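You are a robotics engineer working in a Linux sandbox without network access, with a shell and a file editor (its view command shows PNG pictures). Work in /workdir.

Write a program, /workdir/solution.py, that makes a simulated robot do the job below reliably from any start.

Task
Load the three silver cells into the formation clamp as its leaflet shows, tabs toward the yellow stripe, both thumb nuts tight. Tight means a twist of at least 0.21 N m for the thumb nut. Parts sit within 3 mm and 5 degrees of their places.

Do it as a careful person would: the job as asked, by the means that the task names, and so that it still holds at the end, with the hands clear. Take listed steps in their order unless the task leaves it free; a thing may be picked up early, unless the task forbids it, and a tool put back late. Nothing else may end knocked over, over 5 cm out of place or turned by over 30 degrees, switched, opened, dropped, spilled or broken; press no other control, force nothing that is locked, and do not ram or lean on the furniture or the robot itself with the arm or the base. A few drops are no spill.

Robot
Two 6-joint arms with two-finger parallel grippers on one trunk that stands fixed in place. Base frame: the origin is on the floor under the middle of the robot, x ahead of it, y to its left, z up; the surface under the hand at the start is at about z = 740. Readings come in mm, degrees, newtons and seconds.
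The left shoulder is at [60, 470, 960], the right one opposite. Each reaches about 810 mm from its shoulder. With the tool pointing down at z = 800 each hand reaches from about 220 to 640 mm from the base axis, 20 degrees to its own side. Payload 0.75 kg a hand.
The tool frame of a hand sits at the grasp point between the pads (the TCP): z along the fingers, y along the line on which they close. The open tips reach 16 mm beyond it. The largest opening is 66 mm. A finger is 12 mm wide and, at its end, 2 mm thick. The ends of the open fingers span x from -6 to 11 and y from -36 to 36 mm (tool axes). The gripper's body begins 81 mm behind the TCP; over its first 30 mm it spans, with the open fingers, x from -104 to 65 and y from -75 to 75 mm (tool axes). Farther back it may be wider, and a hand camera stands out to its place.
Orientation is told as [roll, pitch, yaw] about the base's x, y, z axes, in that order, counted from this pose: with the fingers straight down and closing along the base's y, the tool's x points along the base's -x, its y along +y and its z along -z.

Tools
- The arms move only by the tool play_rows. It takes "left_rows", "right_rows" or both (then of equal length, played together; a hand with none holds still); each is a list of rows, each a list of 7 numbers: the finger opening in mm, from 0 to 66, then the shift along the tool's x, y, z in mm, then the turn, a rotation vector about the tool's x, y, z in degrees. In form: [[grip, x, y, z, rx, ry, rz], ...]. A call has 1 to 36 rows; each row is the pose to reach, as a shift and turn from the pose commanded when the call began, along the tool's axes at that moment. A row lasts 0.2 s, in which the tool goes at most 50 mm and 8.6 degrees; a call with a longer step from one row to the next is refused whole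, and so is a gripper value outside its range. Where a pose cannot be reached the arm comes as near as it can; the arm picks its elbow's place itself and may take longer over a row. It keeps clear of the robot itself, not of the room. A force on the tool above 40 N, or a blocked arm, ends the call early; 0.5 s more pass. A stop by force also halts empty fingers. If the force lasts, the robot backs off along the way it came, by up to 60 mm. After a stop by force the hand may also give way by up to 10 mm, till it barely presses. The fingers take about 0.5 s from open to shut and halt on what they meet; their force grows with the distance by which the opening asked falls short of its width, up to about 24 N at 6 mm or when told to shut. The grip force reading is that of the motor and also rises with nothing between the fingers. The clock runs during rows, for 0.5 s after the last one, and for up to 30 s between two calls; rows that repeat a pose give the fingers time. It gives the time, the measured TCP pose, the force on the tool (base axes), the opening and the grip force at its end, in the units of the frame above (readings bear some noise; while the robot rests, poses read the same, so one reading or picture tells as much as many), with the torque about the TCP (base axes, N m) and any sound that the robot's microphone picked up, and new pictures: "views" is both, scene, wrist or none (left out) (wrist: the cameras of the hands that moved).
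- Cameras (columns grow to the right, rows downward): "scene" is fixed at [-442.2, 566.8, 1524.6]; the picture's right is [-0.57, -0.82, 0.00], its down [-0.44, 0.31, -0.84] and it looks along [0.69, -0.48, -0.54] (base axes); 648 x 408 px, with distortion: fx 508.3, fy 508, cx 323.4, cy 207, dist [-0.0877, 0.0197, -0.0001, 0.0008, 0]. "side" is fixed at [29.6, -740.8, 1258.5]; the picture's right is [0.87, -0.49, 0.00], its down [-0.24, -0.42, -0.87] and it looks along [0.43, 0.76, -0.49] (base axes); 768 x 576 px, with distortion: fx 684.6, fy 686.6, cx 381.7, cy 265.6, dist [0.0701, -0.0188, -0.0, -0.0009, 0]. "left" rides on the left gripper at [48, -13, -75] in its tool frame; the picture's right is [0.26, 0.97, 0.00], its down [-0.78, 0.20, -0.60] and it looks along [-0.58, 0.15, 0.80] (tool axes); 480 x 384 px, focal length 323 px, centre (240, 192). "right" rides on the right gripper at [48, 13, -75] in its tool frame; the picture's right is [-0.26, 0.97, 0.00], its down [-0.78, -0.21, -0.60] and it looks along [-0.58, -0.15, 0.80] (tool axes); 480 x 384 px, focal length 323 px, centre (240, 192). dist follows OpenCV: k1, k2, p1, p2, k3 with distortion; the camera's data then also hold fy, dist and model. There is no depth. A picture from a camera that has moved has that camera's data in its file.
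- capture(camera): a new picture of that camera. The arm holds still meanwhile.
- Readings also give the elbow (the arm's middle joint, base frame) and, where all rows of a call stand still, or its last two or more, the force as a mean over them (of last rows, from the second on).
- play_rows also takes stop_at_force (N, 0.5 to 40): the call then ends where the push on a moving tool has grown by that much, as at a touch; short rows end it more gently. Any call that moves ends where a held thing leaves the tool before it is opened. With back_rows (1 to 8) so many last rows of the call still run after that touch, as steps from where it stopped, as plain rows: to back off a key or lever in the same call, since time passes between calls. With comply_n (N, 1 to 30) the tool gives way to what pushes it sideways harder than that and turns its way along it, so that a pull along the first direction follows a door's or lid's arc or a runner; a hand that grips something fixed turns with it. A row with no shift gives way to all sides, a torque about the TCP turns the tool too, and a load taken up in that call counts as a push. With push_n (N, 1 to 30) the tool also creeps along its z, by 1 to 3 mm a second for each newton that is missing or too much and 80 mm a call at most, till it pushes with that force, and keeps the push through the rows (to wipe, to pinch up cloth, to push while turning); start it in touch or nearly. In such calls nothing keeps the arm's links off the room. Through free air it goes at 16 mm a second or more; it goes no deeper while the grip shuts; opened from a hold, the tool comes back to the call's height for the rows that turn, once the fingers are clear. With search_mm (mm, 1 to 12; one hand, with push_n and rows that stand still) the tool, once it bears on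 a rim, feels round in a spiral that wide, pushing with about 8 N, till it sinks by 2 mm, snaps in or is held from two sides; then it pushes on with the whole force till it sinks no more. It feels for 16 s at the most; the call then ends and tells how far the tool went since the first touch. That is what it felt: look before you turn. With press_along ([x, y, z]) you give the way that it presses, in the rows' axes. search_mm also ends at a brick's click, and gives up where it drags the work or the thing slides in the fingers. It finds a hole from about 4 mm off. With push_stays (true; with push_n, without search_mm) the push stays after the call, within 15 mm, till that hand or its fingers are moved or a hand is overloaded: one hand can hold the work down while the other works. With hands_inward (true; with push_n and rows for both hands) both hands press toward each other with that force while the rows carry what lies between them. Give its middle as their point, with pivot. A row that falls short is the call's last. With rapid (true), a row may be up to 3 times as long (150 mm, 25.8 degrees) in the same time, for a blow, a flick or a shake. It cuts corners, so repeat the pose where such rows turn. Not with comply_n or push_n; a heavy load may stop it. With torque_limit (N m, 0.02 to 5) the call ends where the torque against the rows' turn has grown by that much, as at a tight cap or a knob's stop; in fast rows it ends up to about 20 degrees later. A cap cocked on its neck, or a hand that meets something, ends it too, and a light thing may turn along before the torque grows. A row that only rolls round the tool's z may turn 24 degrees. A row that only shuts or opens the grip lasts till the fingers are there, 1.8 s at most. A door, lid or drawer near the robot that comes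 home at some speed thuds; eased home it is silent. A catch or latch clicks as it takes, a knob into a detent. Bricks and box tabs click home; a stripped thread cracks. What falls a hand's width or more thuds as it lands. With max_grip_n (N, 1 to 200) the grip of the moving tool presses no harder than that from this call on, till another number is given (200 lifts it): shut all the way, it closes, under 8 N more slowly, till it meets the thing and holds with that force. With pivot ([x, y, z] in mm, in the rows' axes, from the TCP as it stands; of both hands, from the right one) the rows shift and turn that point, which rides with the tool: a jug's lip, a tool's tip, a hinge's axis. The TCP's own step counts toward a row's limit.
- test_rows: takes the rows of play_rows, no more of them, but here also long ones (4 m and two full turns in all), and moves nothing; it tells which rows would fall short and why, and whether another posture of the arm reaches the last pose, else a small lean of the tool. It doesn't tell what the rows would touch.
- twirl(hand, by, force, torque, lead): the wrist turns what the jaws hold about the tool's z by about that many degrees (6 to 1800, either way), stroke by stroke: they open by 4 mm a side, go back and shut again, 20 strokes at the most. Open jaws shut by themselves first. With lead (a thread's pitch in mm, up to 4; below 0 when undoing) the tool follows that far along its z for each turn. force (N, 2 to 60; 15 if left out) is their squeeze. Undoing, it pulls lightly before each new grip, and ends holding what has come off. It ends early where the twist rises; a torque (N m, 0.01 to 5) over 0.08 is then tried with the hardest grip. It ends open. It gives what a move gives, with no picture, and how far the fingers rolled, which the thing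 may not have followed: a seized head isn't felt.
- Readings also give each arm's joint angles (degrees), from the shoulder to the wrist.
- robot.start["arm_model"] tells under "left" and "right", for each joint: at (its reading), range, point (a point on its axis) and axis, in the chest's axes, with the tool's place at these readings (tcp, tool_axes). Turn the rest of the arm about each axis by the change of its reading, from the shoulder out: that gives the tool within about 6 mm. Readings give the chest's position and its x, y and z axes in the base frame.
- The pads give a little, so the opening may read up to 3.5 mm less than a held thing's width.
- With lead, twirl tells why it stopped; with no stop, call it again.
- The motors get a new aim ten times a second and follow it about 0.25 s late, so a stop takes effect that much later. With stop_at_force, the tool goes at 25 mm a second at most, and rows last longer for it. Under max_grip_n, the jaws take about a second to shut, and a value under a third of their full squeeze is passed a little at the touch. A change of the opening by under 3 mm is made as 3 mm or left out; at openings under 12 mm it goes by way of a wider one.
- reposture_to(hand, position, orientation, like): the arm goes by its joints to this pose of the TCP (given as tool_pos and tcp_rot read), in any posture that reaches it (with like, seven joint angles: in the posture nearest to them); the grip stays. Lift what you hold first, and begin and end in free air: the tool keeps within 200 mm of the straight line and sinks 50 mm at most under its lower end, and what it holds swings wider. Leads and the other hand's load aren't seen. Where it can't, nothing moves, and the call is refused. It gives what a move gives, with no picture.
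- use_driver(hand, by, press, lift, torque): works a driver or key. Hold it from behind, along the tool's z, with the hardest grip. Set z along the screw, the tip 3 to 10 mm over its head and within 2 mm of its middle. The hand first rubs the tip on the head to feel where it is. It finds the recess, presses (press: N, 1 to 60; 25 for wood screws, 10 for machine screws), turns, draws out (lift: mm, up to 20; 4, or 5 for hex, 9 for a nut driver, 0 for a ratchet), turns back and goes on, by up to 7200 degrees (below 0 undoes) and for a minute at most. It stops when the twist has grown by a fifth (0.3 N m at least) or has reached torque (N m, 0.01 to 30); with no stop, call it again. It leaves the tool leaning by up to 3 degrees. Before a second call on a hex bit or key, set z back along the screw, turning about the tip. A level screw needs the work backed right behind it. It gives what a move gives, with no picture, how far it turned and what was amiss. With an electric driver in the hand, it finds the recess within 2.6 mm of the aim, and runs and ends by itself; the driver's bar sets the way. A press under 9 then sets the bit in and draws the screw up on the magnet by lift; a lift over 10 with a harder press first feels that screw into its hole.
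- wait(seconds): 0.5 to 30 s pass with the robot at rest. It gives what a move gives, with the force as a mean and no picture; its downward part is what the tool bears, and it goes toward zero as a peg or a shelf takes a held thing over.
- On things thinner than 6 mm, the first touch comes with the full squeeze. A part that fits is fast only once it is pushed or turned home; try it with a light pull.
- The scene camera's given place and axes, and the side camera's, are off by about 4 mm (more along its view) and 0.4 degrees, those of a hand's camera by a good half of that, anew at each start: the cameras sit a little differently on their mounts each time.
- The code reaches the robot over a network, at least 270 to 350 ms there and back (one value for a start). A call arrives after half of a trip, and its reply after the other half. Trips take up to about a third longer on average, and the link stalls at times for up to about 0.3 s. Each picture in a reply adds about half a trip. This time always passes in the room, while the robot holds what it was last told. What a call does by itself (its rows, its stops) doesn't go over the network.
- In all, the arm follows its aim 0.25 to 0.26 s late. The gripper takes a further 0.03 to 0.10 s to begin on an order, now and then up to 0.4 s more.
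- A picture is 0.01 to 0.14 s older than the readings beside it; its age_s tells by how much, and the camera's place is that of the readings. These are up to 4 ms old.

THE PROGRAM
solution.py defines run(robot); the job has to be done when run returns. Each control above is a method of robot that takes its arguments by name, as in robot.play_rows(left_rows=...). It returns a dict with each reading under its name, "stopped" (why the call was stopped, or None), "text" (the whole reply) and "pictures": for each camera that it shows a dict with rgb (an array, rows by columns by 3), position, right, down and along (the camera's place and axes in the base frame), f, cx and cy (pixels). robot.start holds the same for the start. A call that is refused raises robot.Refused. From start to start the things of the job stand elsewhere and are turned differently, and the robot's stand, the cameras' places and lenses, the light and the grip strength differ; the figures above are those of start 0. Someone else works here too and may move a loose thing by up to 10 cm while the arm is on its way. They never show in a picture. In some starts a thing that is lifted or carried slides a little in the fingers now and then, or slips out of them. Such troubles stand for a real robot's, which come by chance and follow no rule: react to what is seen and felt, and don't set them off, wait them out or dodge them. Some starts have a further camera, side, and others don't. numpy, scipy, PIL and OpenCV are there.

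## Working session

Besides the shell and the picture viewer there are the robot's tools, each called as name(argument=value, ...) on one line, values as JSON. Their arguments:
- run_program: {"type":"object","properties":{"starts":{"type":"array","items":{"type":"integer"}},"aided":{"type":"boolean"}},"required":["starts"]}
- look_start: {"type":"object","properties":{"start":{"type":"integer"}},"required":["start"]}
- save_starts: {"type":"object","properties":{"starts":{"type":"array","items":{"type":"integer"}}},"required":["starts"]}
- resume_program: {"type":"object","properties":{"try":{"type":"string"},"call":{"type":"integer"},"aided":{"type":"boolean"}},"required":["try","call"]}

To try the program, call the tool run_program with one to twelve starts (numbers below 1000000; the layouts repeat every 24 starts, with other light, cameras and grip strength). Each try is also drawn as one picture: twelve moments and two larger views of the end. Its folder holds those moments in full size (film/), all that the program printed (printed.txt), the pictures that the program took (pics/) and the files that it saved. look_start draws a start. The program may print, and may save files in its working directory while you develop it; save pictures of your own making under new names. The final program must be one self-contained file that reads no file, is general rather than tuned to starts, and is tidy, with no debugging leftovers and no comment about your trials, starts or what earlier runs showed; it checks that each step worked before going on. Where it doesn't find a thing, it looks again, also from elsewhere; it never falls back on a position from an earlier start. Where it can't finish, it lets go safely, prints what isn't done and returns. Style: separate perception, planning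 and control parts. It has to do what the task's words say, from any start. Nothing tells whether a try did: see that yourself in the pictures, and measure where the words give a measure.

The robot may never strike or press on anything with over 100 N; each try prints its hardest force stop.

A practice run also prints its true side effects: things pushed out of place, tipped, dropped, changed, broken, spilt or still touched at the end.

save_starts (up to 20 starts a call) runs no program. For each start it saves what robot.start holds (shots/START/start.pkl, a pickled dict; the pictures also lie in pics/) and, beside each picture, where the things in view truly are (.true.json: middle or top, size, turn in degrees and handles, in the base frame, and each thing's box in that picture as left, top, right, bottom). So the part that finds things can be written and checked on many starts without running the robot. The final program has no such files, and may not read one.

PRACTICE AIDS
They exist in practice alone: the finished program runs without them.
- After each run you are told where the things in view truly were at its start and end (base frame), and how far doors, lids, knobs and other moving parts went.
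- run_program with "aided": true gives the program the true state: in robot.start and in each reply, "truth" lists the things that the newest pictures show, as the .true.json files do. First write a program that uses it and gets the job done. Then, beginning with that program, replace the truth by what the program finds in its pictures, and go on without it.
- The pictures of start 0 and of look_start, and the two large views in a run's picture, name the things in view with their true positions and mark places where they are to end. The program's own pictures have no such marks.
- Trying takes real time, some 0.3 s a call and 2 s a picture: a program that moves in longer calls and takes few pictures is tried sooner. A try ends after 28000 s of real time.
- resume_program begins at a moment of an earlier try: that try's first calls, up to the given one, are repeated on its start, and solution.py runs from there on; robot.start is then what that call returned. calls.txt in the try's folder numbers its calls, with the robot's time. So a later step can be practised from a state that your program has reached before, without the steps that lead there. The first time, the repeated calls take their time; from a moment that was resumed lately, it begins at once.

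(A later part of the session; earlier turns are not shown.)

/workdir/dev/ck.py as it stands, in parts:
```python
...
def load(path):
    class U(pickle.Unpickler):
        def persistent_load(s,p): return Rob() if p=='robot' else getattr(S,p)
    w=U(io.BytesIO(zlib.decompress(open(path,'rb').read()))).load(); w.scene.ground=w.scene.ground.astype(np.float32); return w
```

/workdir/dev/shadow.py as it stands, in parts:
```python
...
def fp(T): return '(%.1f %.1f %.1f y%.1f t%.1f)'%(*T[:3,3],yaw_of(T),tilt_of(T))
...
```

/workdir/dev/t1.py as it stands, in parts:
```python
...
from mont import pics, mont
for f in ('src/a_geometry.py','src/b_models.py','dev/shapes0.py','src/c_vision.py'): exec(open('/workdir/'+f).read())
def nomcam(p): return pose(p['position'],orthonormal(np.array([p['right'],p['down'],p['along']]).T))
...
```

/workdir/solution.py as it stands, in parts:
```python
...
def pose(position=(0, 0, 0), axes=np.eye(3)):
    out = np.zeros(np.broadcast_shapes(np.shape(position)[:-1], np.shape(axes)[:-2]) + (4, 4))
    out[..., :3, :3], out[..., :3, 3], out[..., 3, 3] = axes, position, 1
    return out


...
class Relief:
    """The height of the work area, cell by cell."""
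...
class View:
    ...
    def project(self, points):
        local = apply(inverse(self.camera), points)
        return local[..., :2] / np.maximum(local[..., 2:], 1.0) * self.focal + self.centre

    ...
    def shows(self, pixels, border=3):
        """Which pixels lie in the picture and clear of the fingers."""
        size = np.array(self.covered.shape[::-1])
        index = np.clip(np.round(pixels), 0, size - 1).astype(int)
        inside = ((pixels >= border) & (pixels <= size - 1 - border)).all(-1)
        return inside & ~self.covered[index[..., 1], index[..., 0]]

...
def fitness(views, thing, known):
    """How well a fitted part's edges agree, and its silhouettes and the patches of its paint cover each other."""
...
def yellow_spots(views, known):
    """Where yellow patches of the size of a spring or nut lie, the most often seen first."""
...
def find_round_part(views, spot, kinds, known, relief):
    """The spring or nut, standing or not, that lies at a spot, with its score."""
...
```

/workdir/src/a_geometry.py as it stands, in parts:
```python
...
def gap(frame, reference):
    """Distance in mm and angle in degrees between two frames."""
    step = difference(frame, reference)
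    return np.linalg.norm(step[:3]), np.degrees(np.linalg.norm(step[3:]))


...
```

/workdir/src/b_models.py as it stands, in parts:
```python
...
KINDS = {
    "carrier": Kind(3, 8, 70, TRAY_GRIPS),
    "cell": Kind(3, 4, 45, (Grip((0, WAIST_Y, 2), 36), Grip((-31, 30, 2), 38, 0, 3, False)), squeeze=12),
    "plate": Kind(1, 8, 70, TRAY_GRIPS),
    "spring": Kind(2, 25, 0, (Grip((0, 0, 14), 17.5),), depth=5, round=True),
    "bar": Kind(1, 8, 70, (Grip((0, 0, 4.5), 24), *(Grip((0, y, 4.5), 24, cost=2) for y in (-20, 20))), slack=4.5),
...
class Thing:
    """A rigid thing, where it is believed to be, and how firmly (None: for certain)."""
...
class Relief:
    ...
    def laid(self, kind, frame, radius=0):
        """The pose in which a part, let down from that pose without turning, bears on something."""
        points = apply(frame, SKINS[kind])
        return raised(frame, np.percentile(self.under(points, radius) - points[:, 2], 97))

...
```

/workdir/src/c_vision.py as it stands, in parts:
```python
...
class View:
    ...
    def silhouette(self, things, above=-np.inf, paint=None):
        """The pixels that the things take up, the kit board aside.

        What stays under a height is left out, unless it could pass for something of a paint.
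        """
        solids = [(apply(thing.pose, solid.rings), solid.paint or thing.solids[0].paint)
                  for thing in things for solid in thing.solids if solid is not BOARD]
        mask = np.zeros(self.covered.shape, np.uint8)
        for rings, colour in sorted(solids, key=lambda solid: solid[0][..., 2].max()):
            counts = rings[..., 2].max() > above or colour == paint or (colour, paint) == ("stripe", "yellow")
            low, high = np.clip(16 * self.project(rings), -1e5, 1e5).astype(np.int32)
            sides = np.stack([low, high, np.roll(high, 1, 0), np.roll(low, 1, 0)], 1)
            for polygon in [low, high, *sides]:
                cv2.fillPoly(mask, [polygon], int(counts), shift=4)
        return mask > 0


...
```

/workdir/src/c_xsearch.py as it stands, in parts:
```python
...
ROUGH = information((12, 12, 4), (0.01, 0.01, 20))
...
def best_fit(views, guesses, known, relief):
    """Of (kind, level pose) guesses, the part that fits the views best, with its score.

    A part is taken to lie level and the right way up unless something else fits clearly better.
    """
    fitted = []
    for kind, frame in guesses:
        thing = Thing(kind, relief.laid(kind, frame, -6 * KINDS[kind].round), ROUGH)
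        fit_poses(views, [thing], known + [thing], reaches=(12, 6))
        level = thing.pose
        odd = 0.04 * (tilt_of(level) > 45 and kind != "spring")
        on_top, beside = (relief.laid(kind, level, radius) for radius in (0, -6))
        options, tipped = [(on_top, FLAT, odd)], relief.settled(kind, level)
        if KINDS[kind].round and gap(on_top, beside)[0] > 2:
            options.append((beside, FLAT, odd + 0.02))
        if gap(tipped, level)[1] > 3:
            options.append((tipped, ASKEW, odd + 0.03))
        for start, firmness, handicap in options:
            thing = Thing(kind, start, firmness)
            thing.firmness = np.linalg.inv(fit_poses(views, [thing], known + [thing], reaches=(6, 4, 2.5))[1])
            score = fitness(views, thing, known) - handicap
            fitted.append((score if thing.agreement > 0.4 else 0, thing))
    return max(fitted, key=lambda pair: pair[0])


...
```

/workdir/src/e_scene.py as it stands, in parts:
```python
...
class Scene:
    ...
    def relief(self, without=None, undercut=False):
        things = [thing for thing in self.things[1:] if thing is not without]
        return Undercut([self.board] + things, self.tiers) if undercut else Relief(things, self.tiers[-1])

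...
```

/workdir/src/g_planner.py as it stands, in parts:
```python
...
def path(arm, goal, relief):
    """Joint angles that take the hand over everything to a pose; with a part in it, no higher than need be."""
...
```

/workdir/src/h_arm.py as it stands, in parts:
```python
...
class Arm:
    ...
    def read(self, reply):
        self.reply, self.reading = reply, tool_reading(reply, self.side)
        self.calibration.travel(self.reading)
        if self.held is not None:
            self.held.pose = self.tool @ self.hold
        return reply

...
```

```bash
cd /workdir && cat src/d_calibration.py src/e_scene.py; cat dev/t_redisc.py; cat build.sh
```

```text
# ======================================================================
# Perception: where a hand truly is
# ======================================================================


def tool_reading(reply, side):
    spin = Rotation.from_euler("xyz", reply[side + "_tcp_rot"], degrees=True).as_matrix()
    return pose(reply[side + "_tool_pos"], spin @ FINGERS_DOWN)


def camera_reading(picture):
    axes = np.array([picture["right"], picture["down"], picture["along"]], float).T
    return pose(picture["position"], orthonormal(axes))


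class Calibration:
    """Kalman filter that takes an arm's readings to the tool's true pose in the kit's frame.

    The state holds six joint offsets, then nudges of the arm's stand, of the hand on the
    wrist, and a remainder that fades as the hand travels.
    """
    REMAINDER = np.r_[[0.6] * 3, np.radians([0.12] * 3)]
    FADING_LENGTH = 120.0

    def __init__(self, kinematics, mount):
        self.kinematics, self.mount = kinematics, mount
        self.restart(np.eye(4))

    def restart(self, stand):
        """Begins anew from a rough pose of the robot's base in the kit's frame."""
        self.stand, self.state, self.last = stand, np.zeros(24), None
        self.covariance = np.diag(np.r_[
            np.radians([0.7, 0.7, 0.9, 2.5, 2, 3]), [35, 35, 7], np.radians([0.7, 0.7, 4]),
            [1] * 3, np.radians([0.7] * 3), self.REMAINDER] ** 2)

    def travel(self, reading):
        """Lets the remainder fade over the way since the last reading."""
        if self.last is not None:
            shift, degrees = gap(reading, self.last)
            keep = np.r_[np.ones(18), np.full(6, np.exp(-(shift + 2 * degrees) / self.FADING_LENGTH))]
            self.state *= keep
            self.covariance *= np.outer(keep, keep)
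            self.covariance[18:, 18:] += np.diag((1 - keep[18:] ** 2) * self.REMAINDER ** 2)
        self.last = reading

    def base(self, state=None):
        """The robot's base, as this arm has it, in the kit's frame."""
        shoulder = self.kinematics.shoulder
        nudge = (self.state if state is None else state)[6:12]
        return self.stand @ nudged(pose(shoulder), nudge) @ pose(-shoulder)

    def true_tool(self, reading, state=None):
        offsets, _, hand, remainder = (self.state if state is None else state).reshape(4, 6)
        arm = self.kinematics
        joints = arm.joints(reading)
        tool = arm.tool(joints + np.degrees(offsets)) @ inverse(arm.tool(joints)) @ reading
        return nudged(self.base(state) @ tool @ nudged(np.eye(4), hand), remainder)

    def joints_for(self, tools):
        """The joint readings at which the tool is truly at those poses."""
        offsets, _, hand, _ = self.state.reshape(4, 6)
        bare = inverse(self.base()) @ tools @ inverse(nudged(np.eye(4), hand))
        return self.kinematics.joints(bare) - np.degrees(offsets)

    def predict_camera(self, reading):
        """The camera's pose, that pose's covariance, and its slopes against the state."""
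        camera = self.true_tool(reading) @ self.mount
        slopes = np.array([difference(self.true_tool(reading, self.state + step) @ self.mount, camera)
                           for step in 1e-5 * np.eye(24)]).T / 1e-5
        spread = slopes @ self.covariance @ slopes.T + np.linalg.inv(information(0.2, 0.04))
        return camera, spread, slopes

    def correct(self, prediction, camera, covariance):
        """Takes in the camera pose that a picture gave when fitted from that prediction."""
        expected, spread, slopes = prediction
        gain = self.covariance @ slopes.T @ np.linalg.inv(spread)
        self.state += gain @ difference(camera, expected)
        self.covariance -= gain @ (spread - covariance) @ gain.T
        self.covariance = (self.covariance + self.covariance.T) / 2


# ======================================================================
# Perception: what is where
# ======================================================================


class Scene:
    """The kit board, the clamp's base and the parts found so far, in the kit's frame."""
    UNREST = np.linalg.inv(information((0.3, 0.3, 0.05), (0.03, 0.03, 0.2)))
    IN_HAND = information((3, 0.8, 2.5), (1.5, 6, 1.5))
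    ON_BOARD = information((6, 6, 0.1), (0.05, 0.05, 2))
    ON_SHOULDER = information((1, 1, 1), (2.5, 2.5, 1))

    def __init__(self):
        self.board = Thing("board", np.eye(4))
        self.base = Thing("base", np.eye(4), self.ON_BOARD)
        self.parts, self.last_seen, self.colours = [], [], {}
        self.clutter, self.tiers = Clutter(), Relief([self.board]).heights[None]

    @property
    def things(self):
        return [self.board, self.base] + self.parts

    def relief(self, without=None, undercut=False):
        things = [thing for thing in self.things[1:] if thing is not without]
        return Undercut([self.board] + things, self.tiers) if undercut else Relief(things, self.tiers[-1])

    def overhangs(self, points):
        """Whether clutter rises close beside or over any of the points."""
        return (Relief([], self.tiers[-1]).under(points, 10) > points[..., 2] + 20).any()

    def screened(self, part, view):
        """Whether clutter may stand between a part and the camera."""
        return self.overhangs(np.linspace(part.pose[:3, 3], view.camera[:3, 3] - 20 * UP, 60))

    def missing(self, kind):
        return KINDS[kind].count - sum(part.kind == kind for part in self.parts)

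    def loose(self, kind):
        return [part for part in self.parts if part.kind == kind and not part.placed]

    @property
    def incomplete(self):
        return any(self.missing(kind) for kind in KINDS)

    @property
    def mounted(self):
        return [self.base] + [part for part in self.parts if part.placed]

    @property
    def clamp_lost(self):
        """Whether the last picture should have shown the clamp, and did not."""
        expected, matched = np.sum([(thing.expected, thing.matched) for thing in self.mounted], 0)
        return expected > 60 and matched < 0.15 * expected

    def forget(self, parts):
        self.parts = [part for part in self.parts if part not in parts]
        self.last_seen += [part.pose[:3, 3] * (1, 1, 0) for part in parts]

    def map_ground(self, views, keep_out):
        """Takes in what the views show of the clutter; keep_out holds further heights to stay above."""
        if self.clutter.table is None:
            self.clutter.table = table_tint(views)
        for view in views:
            self.clutter.carve(view, [thing for thing in self.things[1:] if not self.screened(thing, view)])
        self.tiers = np.maximum(self.clutter.tiers(), np.maximum(Relief([self.board]).heights, keep_out))

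    def view(self, arm, picture, camera):
        cover = finger_cover(picture, arm.calibration.mount, arm.opening)
        return View(picture, camera, self.colours[arm.side], cover)

    def find_kit(self, arm, picture, colour):
        """Starts an arm's calibration from a picture of the kit; tells if it showed the kit."""
        self.colours[arm.side], calibration = colour, arm.calibration
        view = self.view(arm, picture, arm.reading @ calibration.mount)
        grid = np.insert(np.mgrid[100:900:3, -600:600:3].transpose(1, 2, 0), 2, BOARD_HEIGHT, 2)
        score, frame = best_outline([view], [BASE, STRIPE], grid.astype(float), [])
        calibration.restart(self.base.pose @ inverse(frame))
        prediction = calibration.predict_camera(arm.reading)
        view.camera, base = prediction[0], Thing("base", self.base.pose)
        covariances = fit_poses([view], [base], [base], np.linalg.inv(prediction[1]), (18, 12, 6, 3))
        if score < 0.25 or base.agreement < 0.6 or base.matched < 150:
            return False
        calibration.correct(prediction, view.camera, 4 * covariances[0])
        self.observe(arm, picture)
        return True

    def find_clamp(self, views):
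        """Finds the clamp's base anew by its stripe, and moves what is on it along."""
        loose = [part for part in self.parts if not part.placed]
        yaws = yaw_of(self.base.pose) + np.arange(-45, 46, 3)
        fits = []
        for guess in (self.base.pose, best_outline(views, [STRIPE], SEARCH_GRID, loose, yaws)[1]):
            base, *load = (Thing(thing.kind, guess @ inverse(self.base.pose) @ thing.pose) for thing in self.mounted)
            base.firmness = self.ON_BOARD
            covariance = fit_poses(views, [base], [base] + load + loose, reaches=(12, 6, 3))[1]
            fits.append((base.agreement, base.pose @ inverse(self.base.pose), covariance))
        _, shift, covariance = max(fits, key=lambda fit: fit[0])
        for thing in self.mounted:
            thing.pose = shift @ thing.pose
        self.base.firmness = np.linalg.inv(covariance + 9 * self.UNREST)

    def follow_held(self, arm, view):
        """Finds how the part in the hand lies in it, and masks it out of the view.

        The black rests on the kit board would pass for edges of a black part.
        """
        part, tool = arm.held, view.camera @ inverse(arm.calibration.mount)
        part.pose = tool @ arm.hold
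        lever = np.eye(6)
        lever[:3, 3:] = np.cross(apply(tool, PINCH) - part.pose[:3, 3], np.eye(3))
        lever = np.kron(np.eye(2), tool[:3, :3].T) @ lever
        part.firmness = lever.T @ self.IN_HAND @ lever
        if part.solids[0].paint == "black":
            view.covered = view.covered | widened(view.silhouette([self.board]), 5)
        fit_part(view, part, self.things, (14, 7, 4, 2.5))
        arm.hold = inverse(tool) @ part.pose
        view.covered = view.covered | widened(view.silhouette([part]), 3)

    def observe(self, arm, picture):
        """Brings the camera, the arm's calibration and the parts in view into agreement."""
        prediction = arm.calibration.predict_camera(arm.reading)
        camera, spread, _ = prediction
        view = self.view(arm, picture, camera)
        if arm.held is not None:
            self.follow_held(arm, view)
        doubt = np.degrees(np.sqrt(np.trace(spread[3:, 3:])))
        reaches = (26, 18, 12, 6, 3) if doubt > 0.8 else (10, 5, 2.5)
        resting = [thing for thing in self.things[1:] if thing is not arm.held]
        before = [part.pose for part in resting]
        trusted = resting
        for last in (False, True):
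            covariances = fit_poses([view], [self.board] + trusted, [self.board] + resting,
                                    np.linalg.inv(spread), reaches)
            agreeing = [part for part in trusted if part.agreement > 0.4 or part.matched < 4]
            if last or len(agreeing) == len(trusted):
                break
            trusted, view.camera = agreeing, camera
            for part, frame in zip(resting, before):
                part.pose = frame
        for part, covariance in zip(trusted, covariances[2:]):
            if part.matched >= 8:
                part.firmness = np.linalg.inv(covariance + self.UNREST)
        for part in resting:
            if part.placed and (part not in trusted or part.matched < 30):
                part.pose = self.base.pose @ inverse(before[0]) @ part.pose
        arm.calibration.correct(prediction, view.camera, covariances[0])
        arm.read(arm.reply)
        return view

    def reconsider(self, part, view):
        """Takes a round part to stand or lie another way, if that fits a view clearly better."""
        others = [thing for thing in self.things if thing is not part]
        middle = apply(part.pose, KINDS[part.kind].middle)
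        score, rival = find_round_part([view], middle, [part.kind], others, Relief(others))
        if score > max(0.5, fitness([view], part, others) + 0.1):
            part.pose, part.expected, part.matched = rival.pose, rival.expected, rival.matched

    def perched(self, spring, view):
        """Whether a spring that should be down on the plate has rather caught on its post's shoulder."""
        rival = Thing("spring", raised(spring.pose, SHOULDER - spring.pose[2, 3]), self.ON_SHOULDER)
        fit_poses([view], [rival], [rival if thing is spring else thing for thing in self.things], reaches=(10, 5, 2.5))
        if rival.agreement < spring.agreement + 0.1:
            return False
        spring.pose = rival.pose
        return True

    def discover(self, views):
        """Looks in the views for the parts that are not known yet."""
        for kind in KINDS:
            while self.missing(kind) and not KINDS[kind].round:
                part = find_flat_part(views, kind, self.things, Relief(self.things))
                if part is None:
                    break
                self.parts.append(part)
        kinds = [kind for kind in KINDS if KINDS[kind].round and self.missing(kind)]
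        spots = yellow_spots(views, self.things)[:8] if kinds else []
        found = [find_round_part(views, spot, kinds, self.things, Relief(self.things)) for spot in spots]
        for _, part in sorted((pair for pair in found if pair[0] > 0.5), key=lambda pair: -pair[0]):
            if self.missing(part.kind) and all(gap(part.pose, other.pose)[0] > 17 for other in self.parts):
                self.parts.append(part)


"""Discovery from the survey views with the current build, against what the run itself had found."""
import sys,time; sys.path.insert(0,'/workdir/dev')
from survey_views import *
for run in sys.argv[1:]:
    f='/workdir/cache/sv_%s.pkl'%run[-2:]
    if not os.path.exists(f):
        w,V=survey(run)
        for v in V: v.paints={}
        pickle.dump((w,V),open(f,'wb'))
    w,V=pickle.load(open(f,'rb')); sc=w.scene; old=sc.parts; sc.parts=[]; t=time.process_time()
    sc.discover(V); out=[]
    for p in old:
        c=lambda q:apply(q.pose,KINDS[q.kind].middle)
        q=min([q for q in sc.parts if q.kind==p.kind],key=lambda q:np.linalg.norm(c(q)-c(p)),default=None)
        if q is None or np.linalg.norm(c(q)-c(p))>1.5 or abs(abs(q.pose[2,2])-abs(p.pose[2,2]))>.1: out.append('%s %s -> %s'%(p.kind,fp(p.pose),q and fp(q.pose)+' %d/%d'%(q.matched,q.expected)))
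    print(run,'%.0fs'%(time.process_time()-t),len(old),len(sc.parts),'left spots',[s.round().tolist() for s in yellow_spots(V,sc.things)],*out,flush=True)
#!/bin/bash
# usage: build.sh [dev files...]
cd /workdir; cat src/*.py "$@" > solution.py; python3 -c "
import ast;ast.parse(open('/workdir/solution.py').read())"
```

```bash
cd /workdir && python3 - <<'E'
import sys; sys.path.insert(0,'dev')
import re
p='src/c_vision.py'; s=open(p).read()
s=s.replace("key=lambda solid: solid[0][..., 2].max()):","key=lambda solid: round(solid[0][..., 2].max())):")
open(p,'w').write(s)
p='src/c_xsearch.py'; s=open(p).read()
old="""        thing = Thing(kind, relief.laid(kind, frame, -6 * KINDS[kind].round), ROUGH)
"""
new="""        on_top, beside = (relief.laid(kind, frame, radius) for radius in (0, -6))
        thing = Thing(kind, beside if KINDS[kind].round and gap(on_top, beside)[0] > 10 else on_top, ROUGH)
"""
assert old in s
s=s.replace(old,new)
open(p,'w').write(s)
E
./build.sh; ls runs | tail -30; ls cache | grep sv_ | tr '\n' ' '
(python3 dev/t_redisc.py 036_start77 037_start65 037_start66 036_start72 037_start60 > /tmp/r1.txt 2>&1 &) ; python3 dev/t_redisc.py 036_start73 036_start74 036_start75 037_start61 037_start62 > /tmp/r2.txt 2>&1; sleep 5; cat /tmp/r1.txt /tmp/r2.txt
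```

```text
034_start54
034_start55
034_start56
034_start57
034_start58
034_start59
036_start72
036_start73
036_start74
036_start75
036_start76
036_start77
036_start78
036_start79
036_start80
036_start81
036_start82
036_start83
037_start60
037_start61
037_start62
037_start63
037_start64
037_start65
037_start66
037_start67
037_start68
037_start69
037_start70
037_start71
sv_24.pkl sv_25.pkl sv_26.pkl sv_27.pkl sv_28.pkl sv_29.pkl sv_30.pkl sv_31.pkl sv_32.pkl sv_33.pkl sv_34.pkl sv_35.pkl sv_36.pkl sv_37.pkl sv_38.pkl sv_39.pkl sv_40.pkl sv_41.pkl sv_42.pkl sv_43.pkl sv_44.pkl sv_45.pkl sv_46.pkl sv_47.pkl sv_48.pkl sv_49.pkl sv_50.pkl sv_51.pkl sv_52.pkl sv_53.pkl sv_54.pkl sv_55.pkl sv_56.pkl sv_57.pkl sv_58.pkl sv_59.pkl sv_60.pkl sv_61.pkl sv_62.pkl sv_63.pkl sv_64.pkl sv_65.pkl sv_66.pkl sv_67.pkl sv_68.pkl sv_69.pkl sv_70.pkl sv_71.pkl sv_72.pkl sv_73.pkl sv_74.pkl sv_75.pkl sv_76.pkl sv_77.pkl sv_78.pkl sv_79.pkl sv_80.pkl sv_81.pkl sv_82.pkl sv_83.pkl 036_start77 26s 12 11 left spots [[156.0, -225.0, 5.0]] nut (153.8 -227.1 -3.2 y-56.1 t25.0) -> (-43.3 -284.9 -0.1 y-41.3 t0.0) 365/372
037_start65 33s 12 12 left spots [[202.0, -52.0, 5.0], [204.0, -142.0, 5.0], [203.0, -110.0, 5.0]]
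037_start66 27s 12 12 left spots []
036_start72 21s 12 12 left spots []
036_start73 22s 12 12 left spots []
036_start74 22s 12 12 left spots []
036_start75 23s 12 12 left spots []
037_start61 28s 12 12 left spots [[-6.0, -360.0, 5.0]]
037_start62 23s 12 12 left spots []
```

```bash
cd /workdir && cat src/f_kinematics.py src/g_planner.py
```

```text
# ======================================================================
# Planning: the arms' kinematics
# ======================================================================

MOVING_JOINTS = [0, 1, 3, 4, 5, 6]
# The elbow and the wrist stay bent by so much, since they could snap through to their other side.
LEAST_BEND = 6.0
LEAST_WRIST_BEND = 7.0


class Kinematics:
    """Forward and inverse kinematics of one arm with a spherical wrist (angles in degrees)."""

    def __init__(self, start, side):
        model = start["arm_model"][side]
        chest = pose(start["chest position"], orthonormal(np.array(start["chest axes"]).T))
        self.limits = np.array(model["range"], float)[MOVING_JOINTS]
        self.points = apply(chest, np.array(model["point"])[MOVING_JOINTS])
        self.axes = unit(np.array(model["axis"])[MOVING_JOINTS]) @ chest[:3, :3].T
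        self.home = chest @ pose(model["tcp"], orthonormal(np.array(model["tool_axes"]).T))
        self.home, self.axes, self.points = self.chain(-np.array(model["at"])[MOVING_JOINTS])
        self.shoulder, elbow, wrist = self.points[[1, 2, 4]]
        self.hand_length = np.linalg.norm(self.home[:3, 3] - wrist)
        self.links = np.linalg.norm([elbow - self.shoulder, wrist - elbow], axis=1)
        self.outward = unit(np.cross(self.axes[1], UP))
        self.slopes = [np.arctan2(link @ UP, link @ self.outward)
                       for link in (elbow - self.shoulder, wrist - elbow)]
        self.limits[2, 0] = max(self.limits[2, 0], np.degrees(self.slopes[1] - self.slopes[0]) + LEAST_BEND)
        self.limits[4, 0] = LEAST_WRIST_BEND
        roll, bend = self.axes[3], self.axes[4]
        self.wrist_axes = orthonormal(np.array([roll, bend, np.cross(roll, bend)]).T)

    def chain(self, joints):
        """The tool's pose, and each joint's axis and a point on it."""
        moved, axes, points = np.eye(4), [], []
        for axis, point, spin in zip(self.axes, self.points, turn(self.axes, joints)):
            axes.append(moved[:3, :3] @ axis)
            points.append(apply(moved, point))
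            moved = moved @ pose(point - spin @ point, spin)
        return moved @ self.home, np.array(axes), np.array(points)

    def tool(self, joints):
        return self.chain(joints)[0]

    def jacobian(self, joints, offset):
        """Nudge of a frame that rides at that offset from the TCP, for a degree of each joint."""
        tool, axes, points = self.chain(joints)
        return np.radians(np.vstack([np.cross(axes, apply(tool, offset) - points).T, axes.T]))

    def wrist(self, tool):
        return tool[..., :3, 3] - self.hand_length * tool[..., :3, 2]

    def slack(self, joints):
        """How much farther the arm could stretch from these joint angles."""
        bend = np.maximum(np.radians(joints[..., 2]) + self.slopes[0] - self.slopes[1], 0)
        return self.links.sum() * (1 - np.cos(bend / 2))

    def joints(self, tool):
        """Joint angles for poses, elbow up; as stretched as can be where they are too far."""
        wrist = self.wrist(tool) - self.shoulder
        upper, fore = self.links
        span = np.clip(np.linalg.norm(wrist, axis=-1), 1.0, (upper + fore) * np.cos(np.radians(LEAST_BEND / 2)))
        heading = np.arctan2(np.cross(self.outward, wrist) @ self.axes[0], wrist @ self.outward)
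        rise = np.arctan2(wrist[..., 2], np.hypot(wrist[..., 0], wrist[..., 1]))
        lift = np.arccos(np.clip((upper ** 2 + span ** 2 - fore ** 2) / (2 * upper * span), -1, 1))
        dip = np.arccos(np.clip((fore ** 2 + span ** 2 - upper ** 2) / (2 * fore * span), -1, 1))
        shoulder, forearm = self.slopes[0] - rise - lift, self.slopes[1] - rise + dip
        undone = (rotation(-forearm[..., None] * self.axes[1])
                  @ rotation(-heading[..., None] * self.axes[0]))
        rest = self.wrist_axes.T @ undone @ tool[..., :3, :3] @ self.home[:3, :3].T @ self.wrist_axes
        sense = np.sign(self.axes[5] @ self.axes[3])
        return np.degrees(np.stack([
            heading, shoulder, forearm - shoulder, np.arctan2(rest[..., 1, 0], -rest[..., 2, 0]),
            np.arccos(np.clip(rest[..., 0, 0], -1, 1)),
            sense * np.arctan2(rest[..., 0, 1], rest[..., 0, 2])], -1))


# ======================================================================
# Planning: paths and viewpoints
# ======================================================================

LEAST_SLACK = 7.0
LEAST_ROOM = (8, 2.5, 8, 8, 8, 12)
STEEPEST_LEAN = 68.0
STROKE_LEAN = 28
CARRYING_HEIGHT = 35.0
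# The robot keeps its hands out of the space behind this x and below this z of its own frame.
TRUNK_CORNER = (190.0, 842.0)


def trunk_heights(arm):
    """The space that the robot keeps for itself, as heights over the work area."""
    cells = apply(inverse(arm.calibration.base()), Relief.grid(0))
    return np.where(cells[..., 0] < TRUNK_CORNER[0], TRUNK_CORNER[1] - cells[..., 2], TABLE_LEVEL)


def hand_skin(opening):
    """Points on the hand, in tool axes."""
    out = [BODY_SKIN]
    for side in (-1, 1):
        corners = finger_corners(opening, side)
        for upper, lower in zip(corners, corners[1:]):
            for share in np.linspace(0, 1, 1 + int((lower[0, 2] - upper[0, 2]) / 5), endpoint=False):
                ring = (lower + share * (upper - lower))[[0, 1, 3, 2]]
                out += [ring, (ring + np.roll(ring, 1, 0)) / 2]
    return np.vstack(out)


BODY_SKIN = surface_points([Prism(rectangle(x0, x1, y0, y1), z0, z1)
                            for (x0, y0, z0), (x1, y1, z1) in HAND_BOXES], 11.0)


def ground_gap(tool, opening):
    """How far the lowest finger tip is above the kit board or the table."""
    corners = apply(tool, np.vstack([finger_corners(opening, side)[-1] for side in (-1, 1)]))
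    return (corners[:, 2] - np.where(BOARD.depth_at(corners) > 0, 0, TABLE_LEVEL)).min()


def hand_pose(position, yaw, lean=0.0):
    """The tool pointing down, its camera on the -x side at yaw 0, leaning about its closing axis."""
    return pose(position, turn(UP, yaw) @ turn(Y_AXIS, lean) @ FINGERS_DOWN)


def lean_of(tools):
    return np.degrees(np.arccos(np.clip(-tools[..., 2, 2], -1, 1)))


def within_reach(arm, tool):
    """The pose, drawn toward the arm's shoulder as far as it must be."""
    toward = unit((apply(arm.calibration.base(), arm.kinematics.shoulder) - tool[:3, 3]) * (1, 1, 0))
    choices = pose(np.arange(0, 400, 2)[:, None] * toward) @ tool
    return choices[np.argmax(arm.kinematics.slack(arm.calibration.joints_for(choices)) > LEAST_SLACK - 2)]


def sweep(arm, start, goal):
    """Poses from one to another: the wrist goes straight, and the hand turns the way its joints allow."""
    spin = Rotation.from_matrix(goal[:3, :3] @ start[:3, :3].T).as_quat()
    yaw = (np.degrees(2 * np.arctan2(spin[2], spin[3])) + 180) % 360 - 180
    tilt = rotation_vector(turn(UP, -yaw) @ goal[:3, :3] @ start[:3, :3].T)
    shares = np.linspace(0, 1, 25)
    wrists = np.linspace(arm.kinematics.wrist(start), arm.kinematics.wrist(goal), len(shares))
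    ways = []
    for way in (yaw, yaw - np.copysign(360, yaw)):
        axes = turn(UP, way * shares) @ rotation(tilt * shares[:, None]) @ start[:3, :3]
        ways.append(pose(wrists + arm.kinematics.hand_length * axes[:, :, 2], axes))
    return min(ways, key=lambda way: np.sum(np.diff(arm.calibration.joints_for(way), axis=0) ** 2))


def path(arm, goal, relief):
    """Joint angles that take the hand over everything to a pose; with a part in it, no higher than need be."""
    start, skin = arm.tool, hand_skin(arm.grip if arm.held is None else arm.opening)
    if arm.held is not None:
        skin = np.vstack([skin, apply(arm.hold, SKINS[arm.held.kind][::5])])
    across = sweep(arm, start, goal)
    points = np.array([apply(tool, skin) for tool in across])
    needed = across[:, 2, 3] + (relief.under(points, 14) + 16 - points[..., 2]).max(1)
    if arm.held is None:
        across[:, 2, 3] = np.maximum(across[:, 2, 3], needed.max())
    else:
        needed = np.maximum(needed, across[:, 2, 3] + CARRYING_HEIGHT - points[..., 2].min(1))
        needed[[0, -1]] = np.maximum(needed, across[:, 2, 3])[[0, -1]]
        marks = np.r_[0, np.cumsum(np.linalg.norm(np.diff(points[..., :2], axis=0), axis=2).max(1))]
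        across[:, 2, 3] = (needed - np.maximum(np.abs(marks - marks[:, None]) - 12, 0)).max(1)
    tools = [*np.linspace(start, across[0], 6)[1:], *across[1:-1], *np.linspace(across[-1], goal, 6)]
    joints = arm.calibration.joints_for(np.array([within_reach(arm, tool) for tool in tools]))
    return np.clip(joints, *(arm.kinematics.limits + (1, -1)).T)


def strain(arm, tools, rise, care=1.0):
    """How awkward poses are for an arm that also has to rise from them; infinite where it can't."""
    cost, (low, high) = 0, arm.kinematics.limits.T
    for height in (0, rise):
        joints = arm.calibration.joints_for(raised(tools, height))
        slack, room = arm.kinematics.slack(joints), np.minimum(joints - low, high - joints)
        possible = (slack > LEAST_SLACK) & (room > LEAST_ROOM).all(-1)
        cost = np.maximum(cost, np.where(possible, (np.maximum(40 - slack, 0) / 16) ** 2, np.inf))
    lean = lean_of(tools)
    gaze = np.degrees(np.arccos(np.clip(-tools[..., 2, :3] @ arm.calibration.mount[:3, 2], -1, 1)))
    cost = cost + (lean / 22) ** 2 + np.maximum(lean - 54, 0) / 2 + (np.maximum(gaze - 38, 0) / 14) ** 2
    return np.where(lean < STEEPEST_LEAN, care * cost, np.inf)


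def crowding(tools, opening, relief):
    """How close the hand comes to things in each of some poses; infinite where it meets one."""
    skin, costs = hand_skin(opening), [np.zeros(0)]
    margin = np.clip(0.2 * (PINCH[2] - skin[:, 2]) - 4, -4, 5)
    for first in range(0, len(tools), 500):
        some = tools[first:first + 500]
        points = skin @ some[:, :3, :3].transpose(0, 2, 1) + some[:, None, :3, 3]
        meets, grazes, nears = ((points[..., 2] - margin < relief.under(points, radius)) for radius in (2, 6, 12))
        cost = grazes.any(1) + 6.0 * grazes[:, margin > 4].any(1) + 1.5 * nears[:, margin > 4].any(1)
        costs.append(np.where(meets.any(1), np.inf, cost))
    return np.concatenate(costs)


def possible(arm, tool, opening, relief):
    """Whether the arm can take the hand to a pose, clear of everything."""
    return (strain(arm, tool[None], 0) + crowding(tool[None], opening, relief))[0] < np.inf


def viewpoints(arms, point, relief, distance=170):
    """(arm, pose) pairs that show a point, the easiest first and each from another side."""
    found = []
    for arm in arms:
        for yaw in range(0, 360, 45):
            tools = np.array([hand_pose(point, yaw, lean) for lean in range(-10, 41, 10)])
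            tools = tools @ pose(-apply(arm.calibration.mount, (0, -0.15 * distance, distance)))
            costs = strain(arm, tools, 30) + crowding(raised(tools, -20), FULL_OPENING, relief)
            found.append((costs.min(), arm, tools[costs.argmin()]))
    return [(arm, tool) for cost, arm, tool in sorted(found, key=lambda row: row[0]) if cost < np.inf]


def flips(arm, tools):
    """Which poses, in a ring of them along the first index, a joint would have to jump to from the one before."""
    joints = arm.calibration.joints_for(tools)
    return np.abs(joints - np.roll(joints, 1, 0)).max(-1) > 45


def way_out(tool, slanted):
    """The line, per mm of height, on which a hand comes to a part and leaves it: flat under an overhang."""
    if slanted:
        return UP - 1.3 * unit(tool[..., :3, 2] * (1, 1, 0))
    return unit(UP - tool[..., :3, 1] * tool[..., 2:3, 1])


def stroke_for(arms, point):
    """The arm, its first pose and the arc for the easiest clockwise strokes about a point."""
    options = []
    for arm, lean in product(arms, range(-STROKE_LEAN, STROKE_LEAN + 1, 2)):
        tools = np.array([hand_pose(point, yaw, lean) @ pose(-PINCH) for yaw in range(0, -360, -15)])
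        costs = strain(arm, tools, 20)
        costs[flips(arm, tools) & np.roll(costs < np.inf, 1)] = np.inf
        for arc in range(45, 241, 15):
            worst = np.max([np.roll(costs, -n) for n in range(arc // 15 + 1)], 0)
            options.append((worst.min() + 200 / arc + abs(lean) * arc / 900, arm, tools[worst.argmin()], arc))
    cost, *stroke = min(options, key=lambda option: option[0])
    return stroke if cost < np.inf else None


# ======================================================================
# Planning: grasps, and relays where one grasp won't do
# ======================================================================

FINGER_GAP = 7.0
RELAY_COST = 5.0
FAILURE_COST = 3.0
BLINDNESS_COST = 4.0
DROOP_COST = 20.0
FIRST_STROKE = 60
LIFT = 28.0
# A part that lies upside down is stood on its edge, at this tilt, and left to tip onto its foot.
TOPPLING_TILT = {"carrier": 74, "plate": 74, "cell": 74, "nut": 96}


@dataclass(frozen=True, eq=False)
class Grasp:
    """An arm with a grip, and the tool's pose in the part's frame."""
    arm: object
    grip: Grip
    tool: np.ndarray

    def resembles(self, other):
        return self.arm is other.arm and self.grip == other.grip and gap(self.tool, other.tool)[1] < 7

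    def shows_an_end(self):
        """Whether the hand's camera sees an end of a bar that is held so."""
        ends = apply(inverse(self.tool @ self.arm.calibration.mount), [(0, -BAR_REACH, 8), (0, BAR_REACH, 8)])
        return (np.abs(ends[:, :2]) < (0.7, 0.55) * ends[:, 2:]).all(1).any()


@dataclass
class Move:
    """One hand takes a part to its place, to a relay, or onto its edge to turn it over.

    The hand comes down in the pose approach, in the frame that the part has as source;
    it comes slanted where something overhangs the part. A part that slides is hardly lifted.
    """
    cost: float
    part: Thing
    grasp: Grasp
    source: np.ndarray
    approach: np.ndarray
    opening: float
    destination: np.ndarray
    final: bool
    slanted: bool
    slides: bool

    @property
    def topples(self):
        return 60 < tilt_of(self.destination) < 120


def grasps(arms, kind, inverted):
    """The grasps of a part from above, or from below if it lies upside down."""
    spec, out = KINDS[kind], []
    leans = range(-104, 105, 8) if kind == "spring" else range(-48, 49, 4) if inverted else range(-44, 45, 4)
    for arm, grip, side, lean in product(arms, spec.grips, (0,) if spec.round else (0, 180), leans):
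        tool = hand_pose(grip.point, grip.yaw + side, lean + 180 * inverted) @ pose(spec.depth * UP - PINCH)
        lift = 0 if spec.round else 3 * abs(np.sin(np.radians(lean)))
        out.append(Grasp(arm, grip, raised(tool, -lift - 1.5 if inverted else lift)))
    return out


def skews(kind):
    """(yaw, roll, pitch) by which the hand may be off a grasp, since the part gives way.

    Closing the fingers undoes yaw and roll; a round part undoes pitch when it is set down.
    """
    if KINDS[kind].round:
        return [(yaw, 0, pitch) for yaw in (0, -15, 15, -30, 30) for pitch in (0, -12, 12, -24, 24)
                if kind == "spring" and abs(pitch) < 20 or kind == "nut" and not yaw]
    return [(yaw, roll, 0) for yaw in (0, -8, 8, -16, 16, -24, 24) for roll in (0, -4, 4)]


def skewing(tools, yaw, roll, pitch):
    """The motions that turn hands about their finger tips by a skew."""
    closing, tips = tools[:, :3, 1], tools[:, :3, :3] @ PINCH + tools[:, :3, 3]
    axes = turn(UP, yaw) @ turn(np.cross(UP, closing), roll) @ turn(closing, pitch)
    return pose(tips, axes) @ pose(-tips)


def symmetries(kind):
    """The turns that leave a part looking the same."""
    yaws = np.arange(0, 360, 15 if KINDS[kind].round else 180 if kind == "bar" else 360)
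    return pose(axes=turn(UP, yaws))


def pinched(hold, grasp):
    """A part's pose in the tool's frame once the pads have centred it and squared it up."""
    across, point = grasp.tool[:3, 1], apply(hold, grasp.grip.point)
    axes = swing(hold[:3, :3] @ across, Y_AXIS) @ hold[:3, :3]
    return pose(point * (1, 0, 1) - axes @ grasp.grip.point, axes)


def footprint(kind):
    outline = SHAPES[kind][0].outline
    return np.vstack([np.insert(along_outline(outline * size, 8)[0], 2, 0, 1) for size in (1, 0.5)])


def free_spots(kind, relief, attitude):
    """Flat poses over which a part in an attitude can lie on the kit board, clear of everything else."""
    spacing, yaws = (35, [0]) if KINDS[kind].round else (14, range(0, 360, 15))
    places = np.mgrid[-165:140:spacing, -295:301:spacing, 0:1].reshape(3, -1).T
    spots = []
    for yaw in yaws:
        points = places[:, None] + apply(attitude, footprint(kind)) @ turn(UP, yaw).T
        free = (relief.under(points, 10).max(1) < 0.5) & (relief.under(points, 30).max(1) < 60)
        borne = (BOARD.depth_at(points) > 3).mean(1) > (0.99 if KINDS[kind].round else 0.8)
        spots.append(pose(places[free & borne], turn(UP, yaw)))
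    spots = np.concatenate(spots)
    return spots[np.random.default_rng(0).permutation(len(spots))[:900]]


def slides(part, relief):
    """Poses to which a part that lies flat on the kit board can slide in one steady motion."""
    steps = np.linspace(0.2, 1, 9)[:, None, None] * np.mgrid[-70:71:14, -70:71:14, 0:1, -48:49:12].reshape(4, -1).T
    ways = pose(part.pose[:3, 3] * (1, 1, 0) + steps[..., :3], turn(UP, yaw_of(part.pose) + steps[..., 3]))
    points = footprint(part.kind) @ ways[..., :3, :3].swapaxes(-1, -2) + ways[..., None, :3, 3]
    free = (relief.under(points, 6).max((0, 2)) < 0.5) & ((BOARD.depth_at(points[-1]) > 3).mean(1) > 0.8)
    return ways[-1, free & (tilt_of(part.pose) < 3) & (abs(part.pose[2, 3]) < 2)]


def standing(kind, attitude):
    """A part's pose in an attitude, with its lowest point at height zero."""
    return raised(attitude, -apply(attitude, SKINS[kind])[:, 2].min())


def on_edge(kind):
    """The pose, over its flat one, from which a part tips onto its foot."""
    edge = np.array([SHAPES[kind][0].outline[:, 0].max(), 0, 0])
    return standing(kind, pose(edge, turn(Y_AXIS, TOPPLING_TILT[kind])) @ pose(-edge))


class Router:
    """Finds the cheapest series of grasps that takes a part to its place, or that turns it over.

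    Costs are tabled by station and by grasp, each for the best of the part's symmetries.
    """

    def __init__(self, arms, scene, part, goal, failed=(), slanted=False):
        self.part, self.kind, self.goal, self.slanted = part, part.kind, goal, slanted
        self.here, self.elsewhere = scene.relief(undercut=slanted), scene.relief(part)
        self.inverted = part.kind in TOPPLING_TILT and upside_down(part.pose)
        self.arms, self.grasps = arms, grasps(arms, part.kind, self.inverted)
        self.tools = np.array([grasp.tool for grasp in self.grasps])
        self.sides = np.array([arms.index(grasp.arm) for grasp in self.grasps])
        self.grip_costs = np.array([grasp.grip.cost + FAILURE_COST * sum(map(grasp.resembles, failed))
                                    + BLINDNESS_COST * (part.kind == "bar" and not grasp.shows_an_end())
                                    for grasp in self.grasps])
        self.openings = np.array([grasp.grip.width + 2 * FINGER_GAP for grasp in self.grasps])
        self.turns = symmetries(part.kind)

    def rate(self, tools, relief=None, rise=45, care=1.0, wider=0.0):
        """Costs of hand poses, whose last index is the grasp's; with a relief, of crowding too."""
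        costs = np.full(tools.shape[:-2], np.inf)
        for side, arm in enumerate(self.arms):
            chosen = (self.sides == side) & (lean_of(tools) < STEEPEST_LEAN)
            costs[chosen] = strain(arm, tools[chosen], rise, care)
        for opening in set(self.openings) if relief else ():
            chosen = (self.openings == opening) & (costs < 40)
            costs[chosen] += crowding(tools[chosen], min(opening + wider, FULL_OPENING), relief)
        return np.where(costs < 40, costs, np.inf)

    def hands(self, frame):
        return (frame @ self.turns)[:, None] @ self.tools

    def picks(self, skew):
        """For each grasp with a skew: its cost, the part's pose as taken, the hand's, its opening."""
        yaw, roll, pitch = skew
        sources = self.part.pose @ self.turns
        if self.kind == "spring":
            sources = np.concatenate([sources, sources @ pose(KINDS["spring"].height * UP, turn(X_AXIS, 180))])
        tools, wider = sources[:, None] @ self.tools, 0.3 * abs(yaw)
        motions = skewing(tools.reshape(-1, 4, 4), *skew).reshape(tools.shape)
        hands = motions @ tools
        costs = self.rate(hands, self.here, wider=wider)
        if self.slanted:
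            costs += self.rate(pose(LIFT * way_out(hands, True)) @ hands, self.elsewhere, care=0.1, wider=wider)
        best, each = costs.argmin(0), np.arange(len(self.grasps))
        costs, motions = costs[best, each], motions[best, each]
        if yaw:
            swung = np.array([apply(motion @ self.part.pose, thinned(SKINS[self.kind], 300)) for motion in motions])
            costs[(self.elsewhere.under(swung, 2) > swung[..., 2] + 5).any(1)] = np.inf
        costs += self.grip_costs + (abs(yaw) / 4 + abs(roll) + abs(pitch) / 8)
        return costs, sources[best], motions @ tools[best, each], self.openings + wider

    def onward(self, spots, finish):
        """For each grasp, the cost of going on by way of relays, and the spots on that way."""
        cost, ways = np.full(len(finish), np.inf), [[]] * len(finish)
        for _ in range(3):
            leaving = spots + np.minimum(finish, cost) + self.grip_costs
            via = spots + leaving.min(1, keepdims=True) + RELAY_COST
            ways = [[spot] + ([] if finish[grasp] <= cost[grasp] else ways[grasp])
                    for spot, grasp in ((spot, leaving[spot].argmin()) for spot in via.argmin(0))]
            cost = via.min(0)
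        return cost, ways

    def move(self, cost, pick, index, destination, final, sliding=False):
        _, sources, tools, openings = pick
        return Move(cost, self.part, self.grasps[index], sources[index], inverse(sources[index]) @ tools[index],
                    min(openings[index], FULL_OPENING), destination, final, self.slanted, sliding)

    def stations(self):
        """The poses in which the part, the way up that it is, can be set aside."""
        attitude = standing(self.kind, TURNED_OVER) if self.inverted else np.eye(4)
        return free_spots(self.kind, self.elsewhere, attitude) @ attitude

    def spot_for(self, grasp):
        """The free spot at which a grasp can best set the part down, or None."""
        index = np.flatnonzero((self.sides == self.arms.index(grasp.arm))
                               & (self.tools == grasp.tool).all((1, 2)))
        places = self.stations()[:300 * len(index)]
        costs = np.array([self.rate(self.hands(place))[:, index].min() for place in places])
        for spot in costs.argsort()[:20]:
            costs = self.rate(self.hands(places[spot]), self.elsewhere)[:, index]
            if costs.min() < np.inf:
                return places[spot] @ self.turns[costs.argmin()]
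        return None

    def endings(self):
        """The poses in which a way may end, and the cost of each grasp in each of them."""
        if self.inverted:
            spots = free_spots(self.kind, self.elsewhere, np.eye(4))[:900 // len(self.turns)]
            poses = (spots[:, None] @ self.turns @ on_edge(self.kind)).reshape(-1, 4, 4)
            if self.kind == "nut":
                poses = np.concatenate([poses @ flat_pose(0, 0, 0, yaw) for yaw in (90, 270)])
            tools = poses[:, None] @ self.tools
            return poses, np.where(np.abs(tools[..., 2, 1]) < 0.1, self.rate(tools, self.elsewhere), np.inf)
        poses = self.goal @ self.turns
        tools = poses[:, None] @ self.tools
        costs = self.rate(tools, self.elsewhere, POST_TOP + 15 - self.goal[2, 3], care=2)
        if self.kind == "nut":
            costs += np.maximum(lean_of(tools) - STROKE_LEAN, 0) / 2
            for side, arm in enumerate(self.arms):
                costs[flips(arm, tools) & np.roll(costs < np.inf, 1, 0) & (self.sides == side)] = np.inf
            costs = np.max([np.roll(costs, n, 0) for n in range(FIRST_STROKE // 15 + 1)], 0)
        return poses, np.where([grasp.grip.final for grasp in self.grasps], costs, np.inf)

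    def first_move(self):
        """The first move of the best way, or None where there is no way."""
        poses, ends = self.endings()
        finish, options, best = ends.min(0, initial=np.inf), [], None
        for skew in skews(self.kind):
            options.append(self.picks(skew))
            totals = options[-1][0] + finish
            if not skew[2] and totals.min() < (best.cost if best else np.inf):
                index = totals.argmin()
                best = self.move(totals[index], options[-1], index, poses[ends[:, index].argmin()], not self.inverted)
            if best and best.cost < RELAY_COST + 1:
                return best
        weak = np.array([grasp.grip.weak for grasp in self.grasps])
        near = slides(self.part, self.elsewhere) if weak.any() else np.zeros((0, 4, 4))
        places = np.concatenate([near, self.stations()])
        droop = DROOP_COST * np.outer(np.arange(len(places)) >= len(near), weak)
        spots = np.array([self.rate(self.hands(place)).min(0) for place in places]).reshape(droop.shape)
        starts, checked = np.array([option[0] for option in options]), {}
        while len(places):
            cost, ways = self.onward(spots + droop, finish)
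            option, index = np.unravel_index((starts + cost).argmin(), starts.shape)
            total = starts[option, index] + cost[index]
            if total >= (best.cost if best else np.inf):
                break
            if all(spot in checked for spot in ways[index]):
                spot = ways[index][0]
                return self.move(total, options[option], index, places[spot] @ self.turns[checked[spot][index]],
                                 False, weak[index] and spot < len(near))
            for spot in ways[index]:
                costs = self.rate(self.hands(places[spot]), self.elsewhere)
                spots[spot], checked[spot] = costs.min(0), costs.argmin(0)
        return best
```

```bash
cd /workdir && cat /tmp/r1.txt; cat dev/survey_views.py; cat > dev/t_77.py <<'E'
import sys,time; sys.path.insert(0,'/workdir/dev')
from survey_views import *
import solution as S
w,V=pickle.load(open('/workdir/cache/sv_77.pkl','rb')); sc=w.scene
old=sc.parts
nut=[p for p in old if p.kind=='nut' and p.pose[0,3]>140][0]
sc.parts=[p for p in old if p is not nut]
print('old',fp(nut.pose),nut.matched,nut.expected)
for s in yellow_spots(V,sc.things):
    print(s, [v.shows(v.project(s)) for v in V])
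    for k in ('nut','spring'):
        score,p=find_round_part(V,s,[k],sc.things,Relief(sc.things)); print(k,score,fp(p.pose),p.matched,p.expected, fitness(V,p,sc.things))
print(fitness(V,nut,sc.things))
E
python3 dev/t_77.py
```

```text
036_start77 26s 12 11 left spots [[156.0, -225.0, 5.0]] nut (153.8 -227.1 -3.2 y-56.1 t25.0) -> (-43.3 -284.9 -0.1 y-41.3 t0.0) 365/372
037_start65 33s 12 12 left spots [[202.0, -52.0, 5.0], [204.0, -142.0, 5.0], [203.0, -110.0, 5.0]]
037_start66 27s 12 12 left spots []
036_start72 21s 12 12 left spots []
037_start60 23s 12 12 left spots [] spring (153.5 -235.1 5.9 y63.8 t109.6) -> (158.6 -234.0 -9.0 y12.1 t0.0) 121/135
"""Survey views of logged runs, with the calibration reached at the first checkpoint."""
import sys,glob,os; sys.path.insert(0,'/workdir/dev')
from shadow import *
def survey(run):
    R=Run(run); n=int(sorted(glob.glob(R.dir+'/ck_*.bin'))[0][-8:-4]); w=R.restore(n); views=[]
    for i in range(1,n+1):
        nm,kw,res=R.log[i]
        if nm=='capture':
            if not os.path.exists(R.dir+'/ov_%03d.jpg'%(R.n[i]+1)): continue
            side,p=R.picture(i); arm=[x for x in w.arms if x.side==side][0]
            v=w.scene.observe(arm,p); v.side=side; v.high=arm.tool[2,3]>235; views.append(v)
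        else:
            for arm in w.arms:
                if arm.side+'_rows' in kw: arm.read(res)
    return w,[v for v in views if not v.high]
if __name__=='__main__':
    from mont import mont
    ims=[]
    for s in sys.argv[1:]:
        w,V=survey('031_start'+s); print(s,len(V),[(k,w.scene.missing(k)) for k in KINDS if w.scene.missing(k)],[fp(p.pose) for p in w.scene.parts if KINDS[p.kind].round])
        ims+=[cv2.resize(V[k].rgb[:,:,::-1].astype(np.uint8),None,fx=.62,fy=.62,interpolation=cv2.INTER_AREA) for k in (0,1,2,3,4)]
    mont(ims,5,'/workdir/pics/m.png')
old (153.8 -227.1 -3.2 y-56.1 t25.0) 26 93
[ 156.45 -225.38    5.  ] [np.False_, np.True_, np.True_, np.True_, np.False_, np.True_, np.False_, np.False_, np.False_, np.False_, np.True_, np.True_]
nut 0.490241392907236 (154.3 -226.8 -3.8 y-60.0 t25.7) 207 454 0.5193028059250548
spring 0.551524482462636 (149.4 -235.9 10.7 y83.8 t110.5) 167 327 0.58070224127655
0.4268843823526367
```

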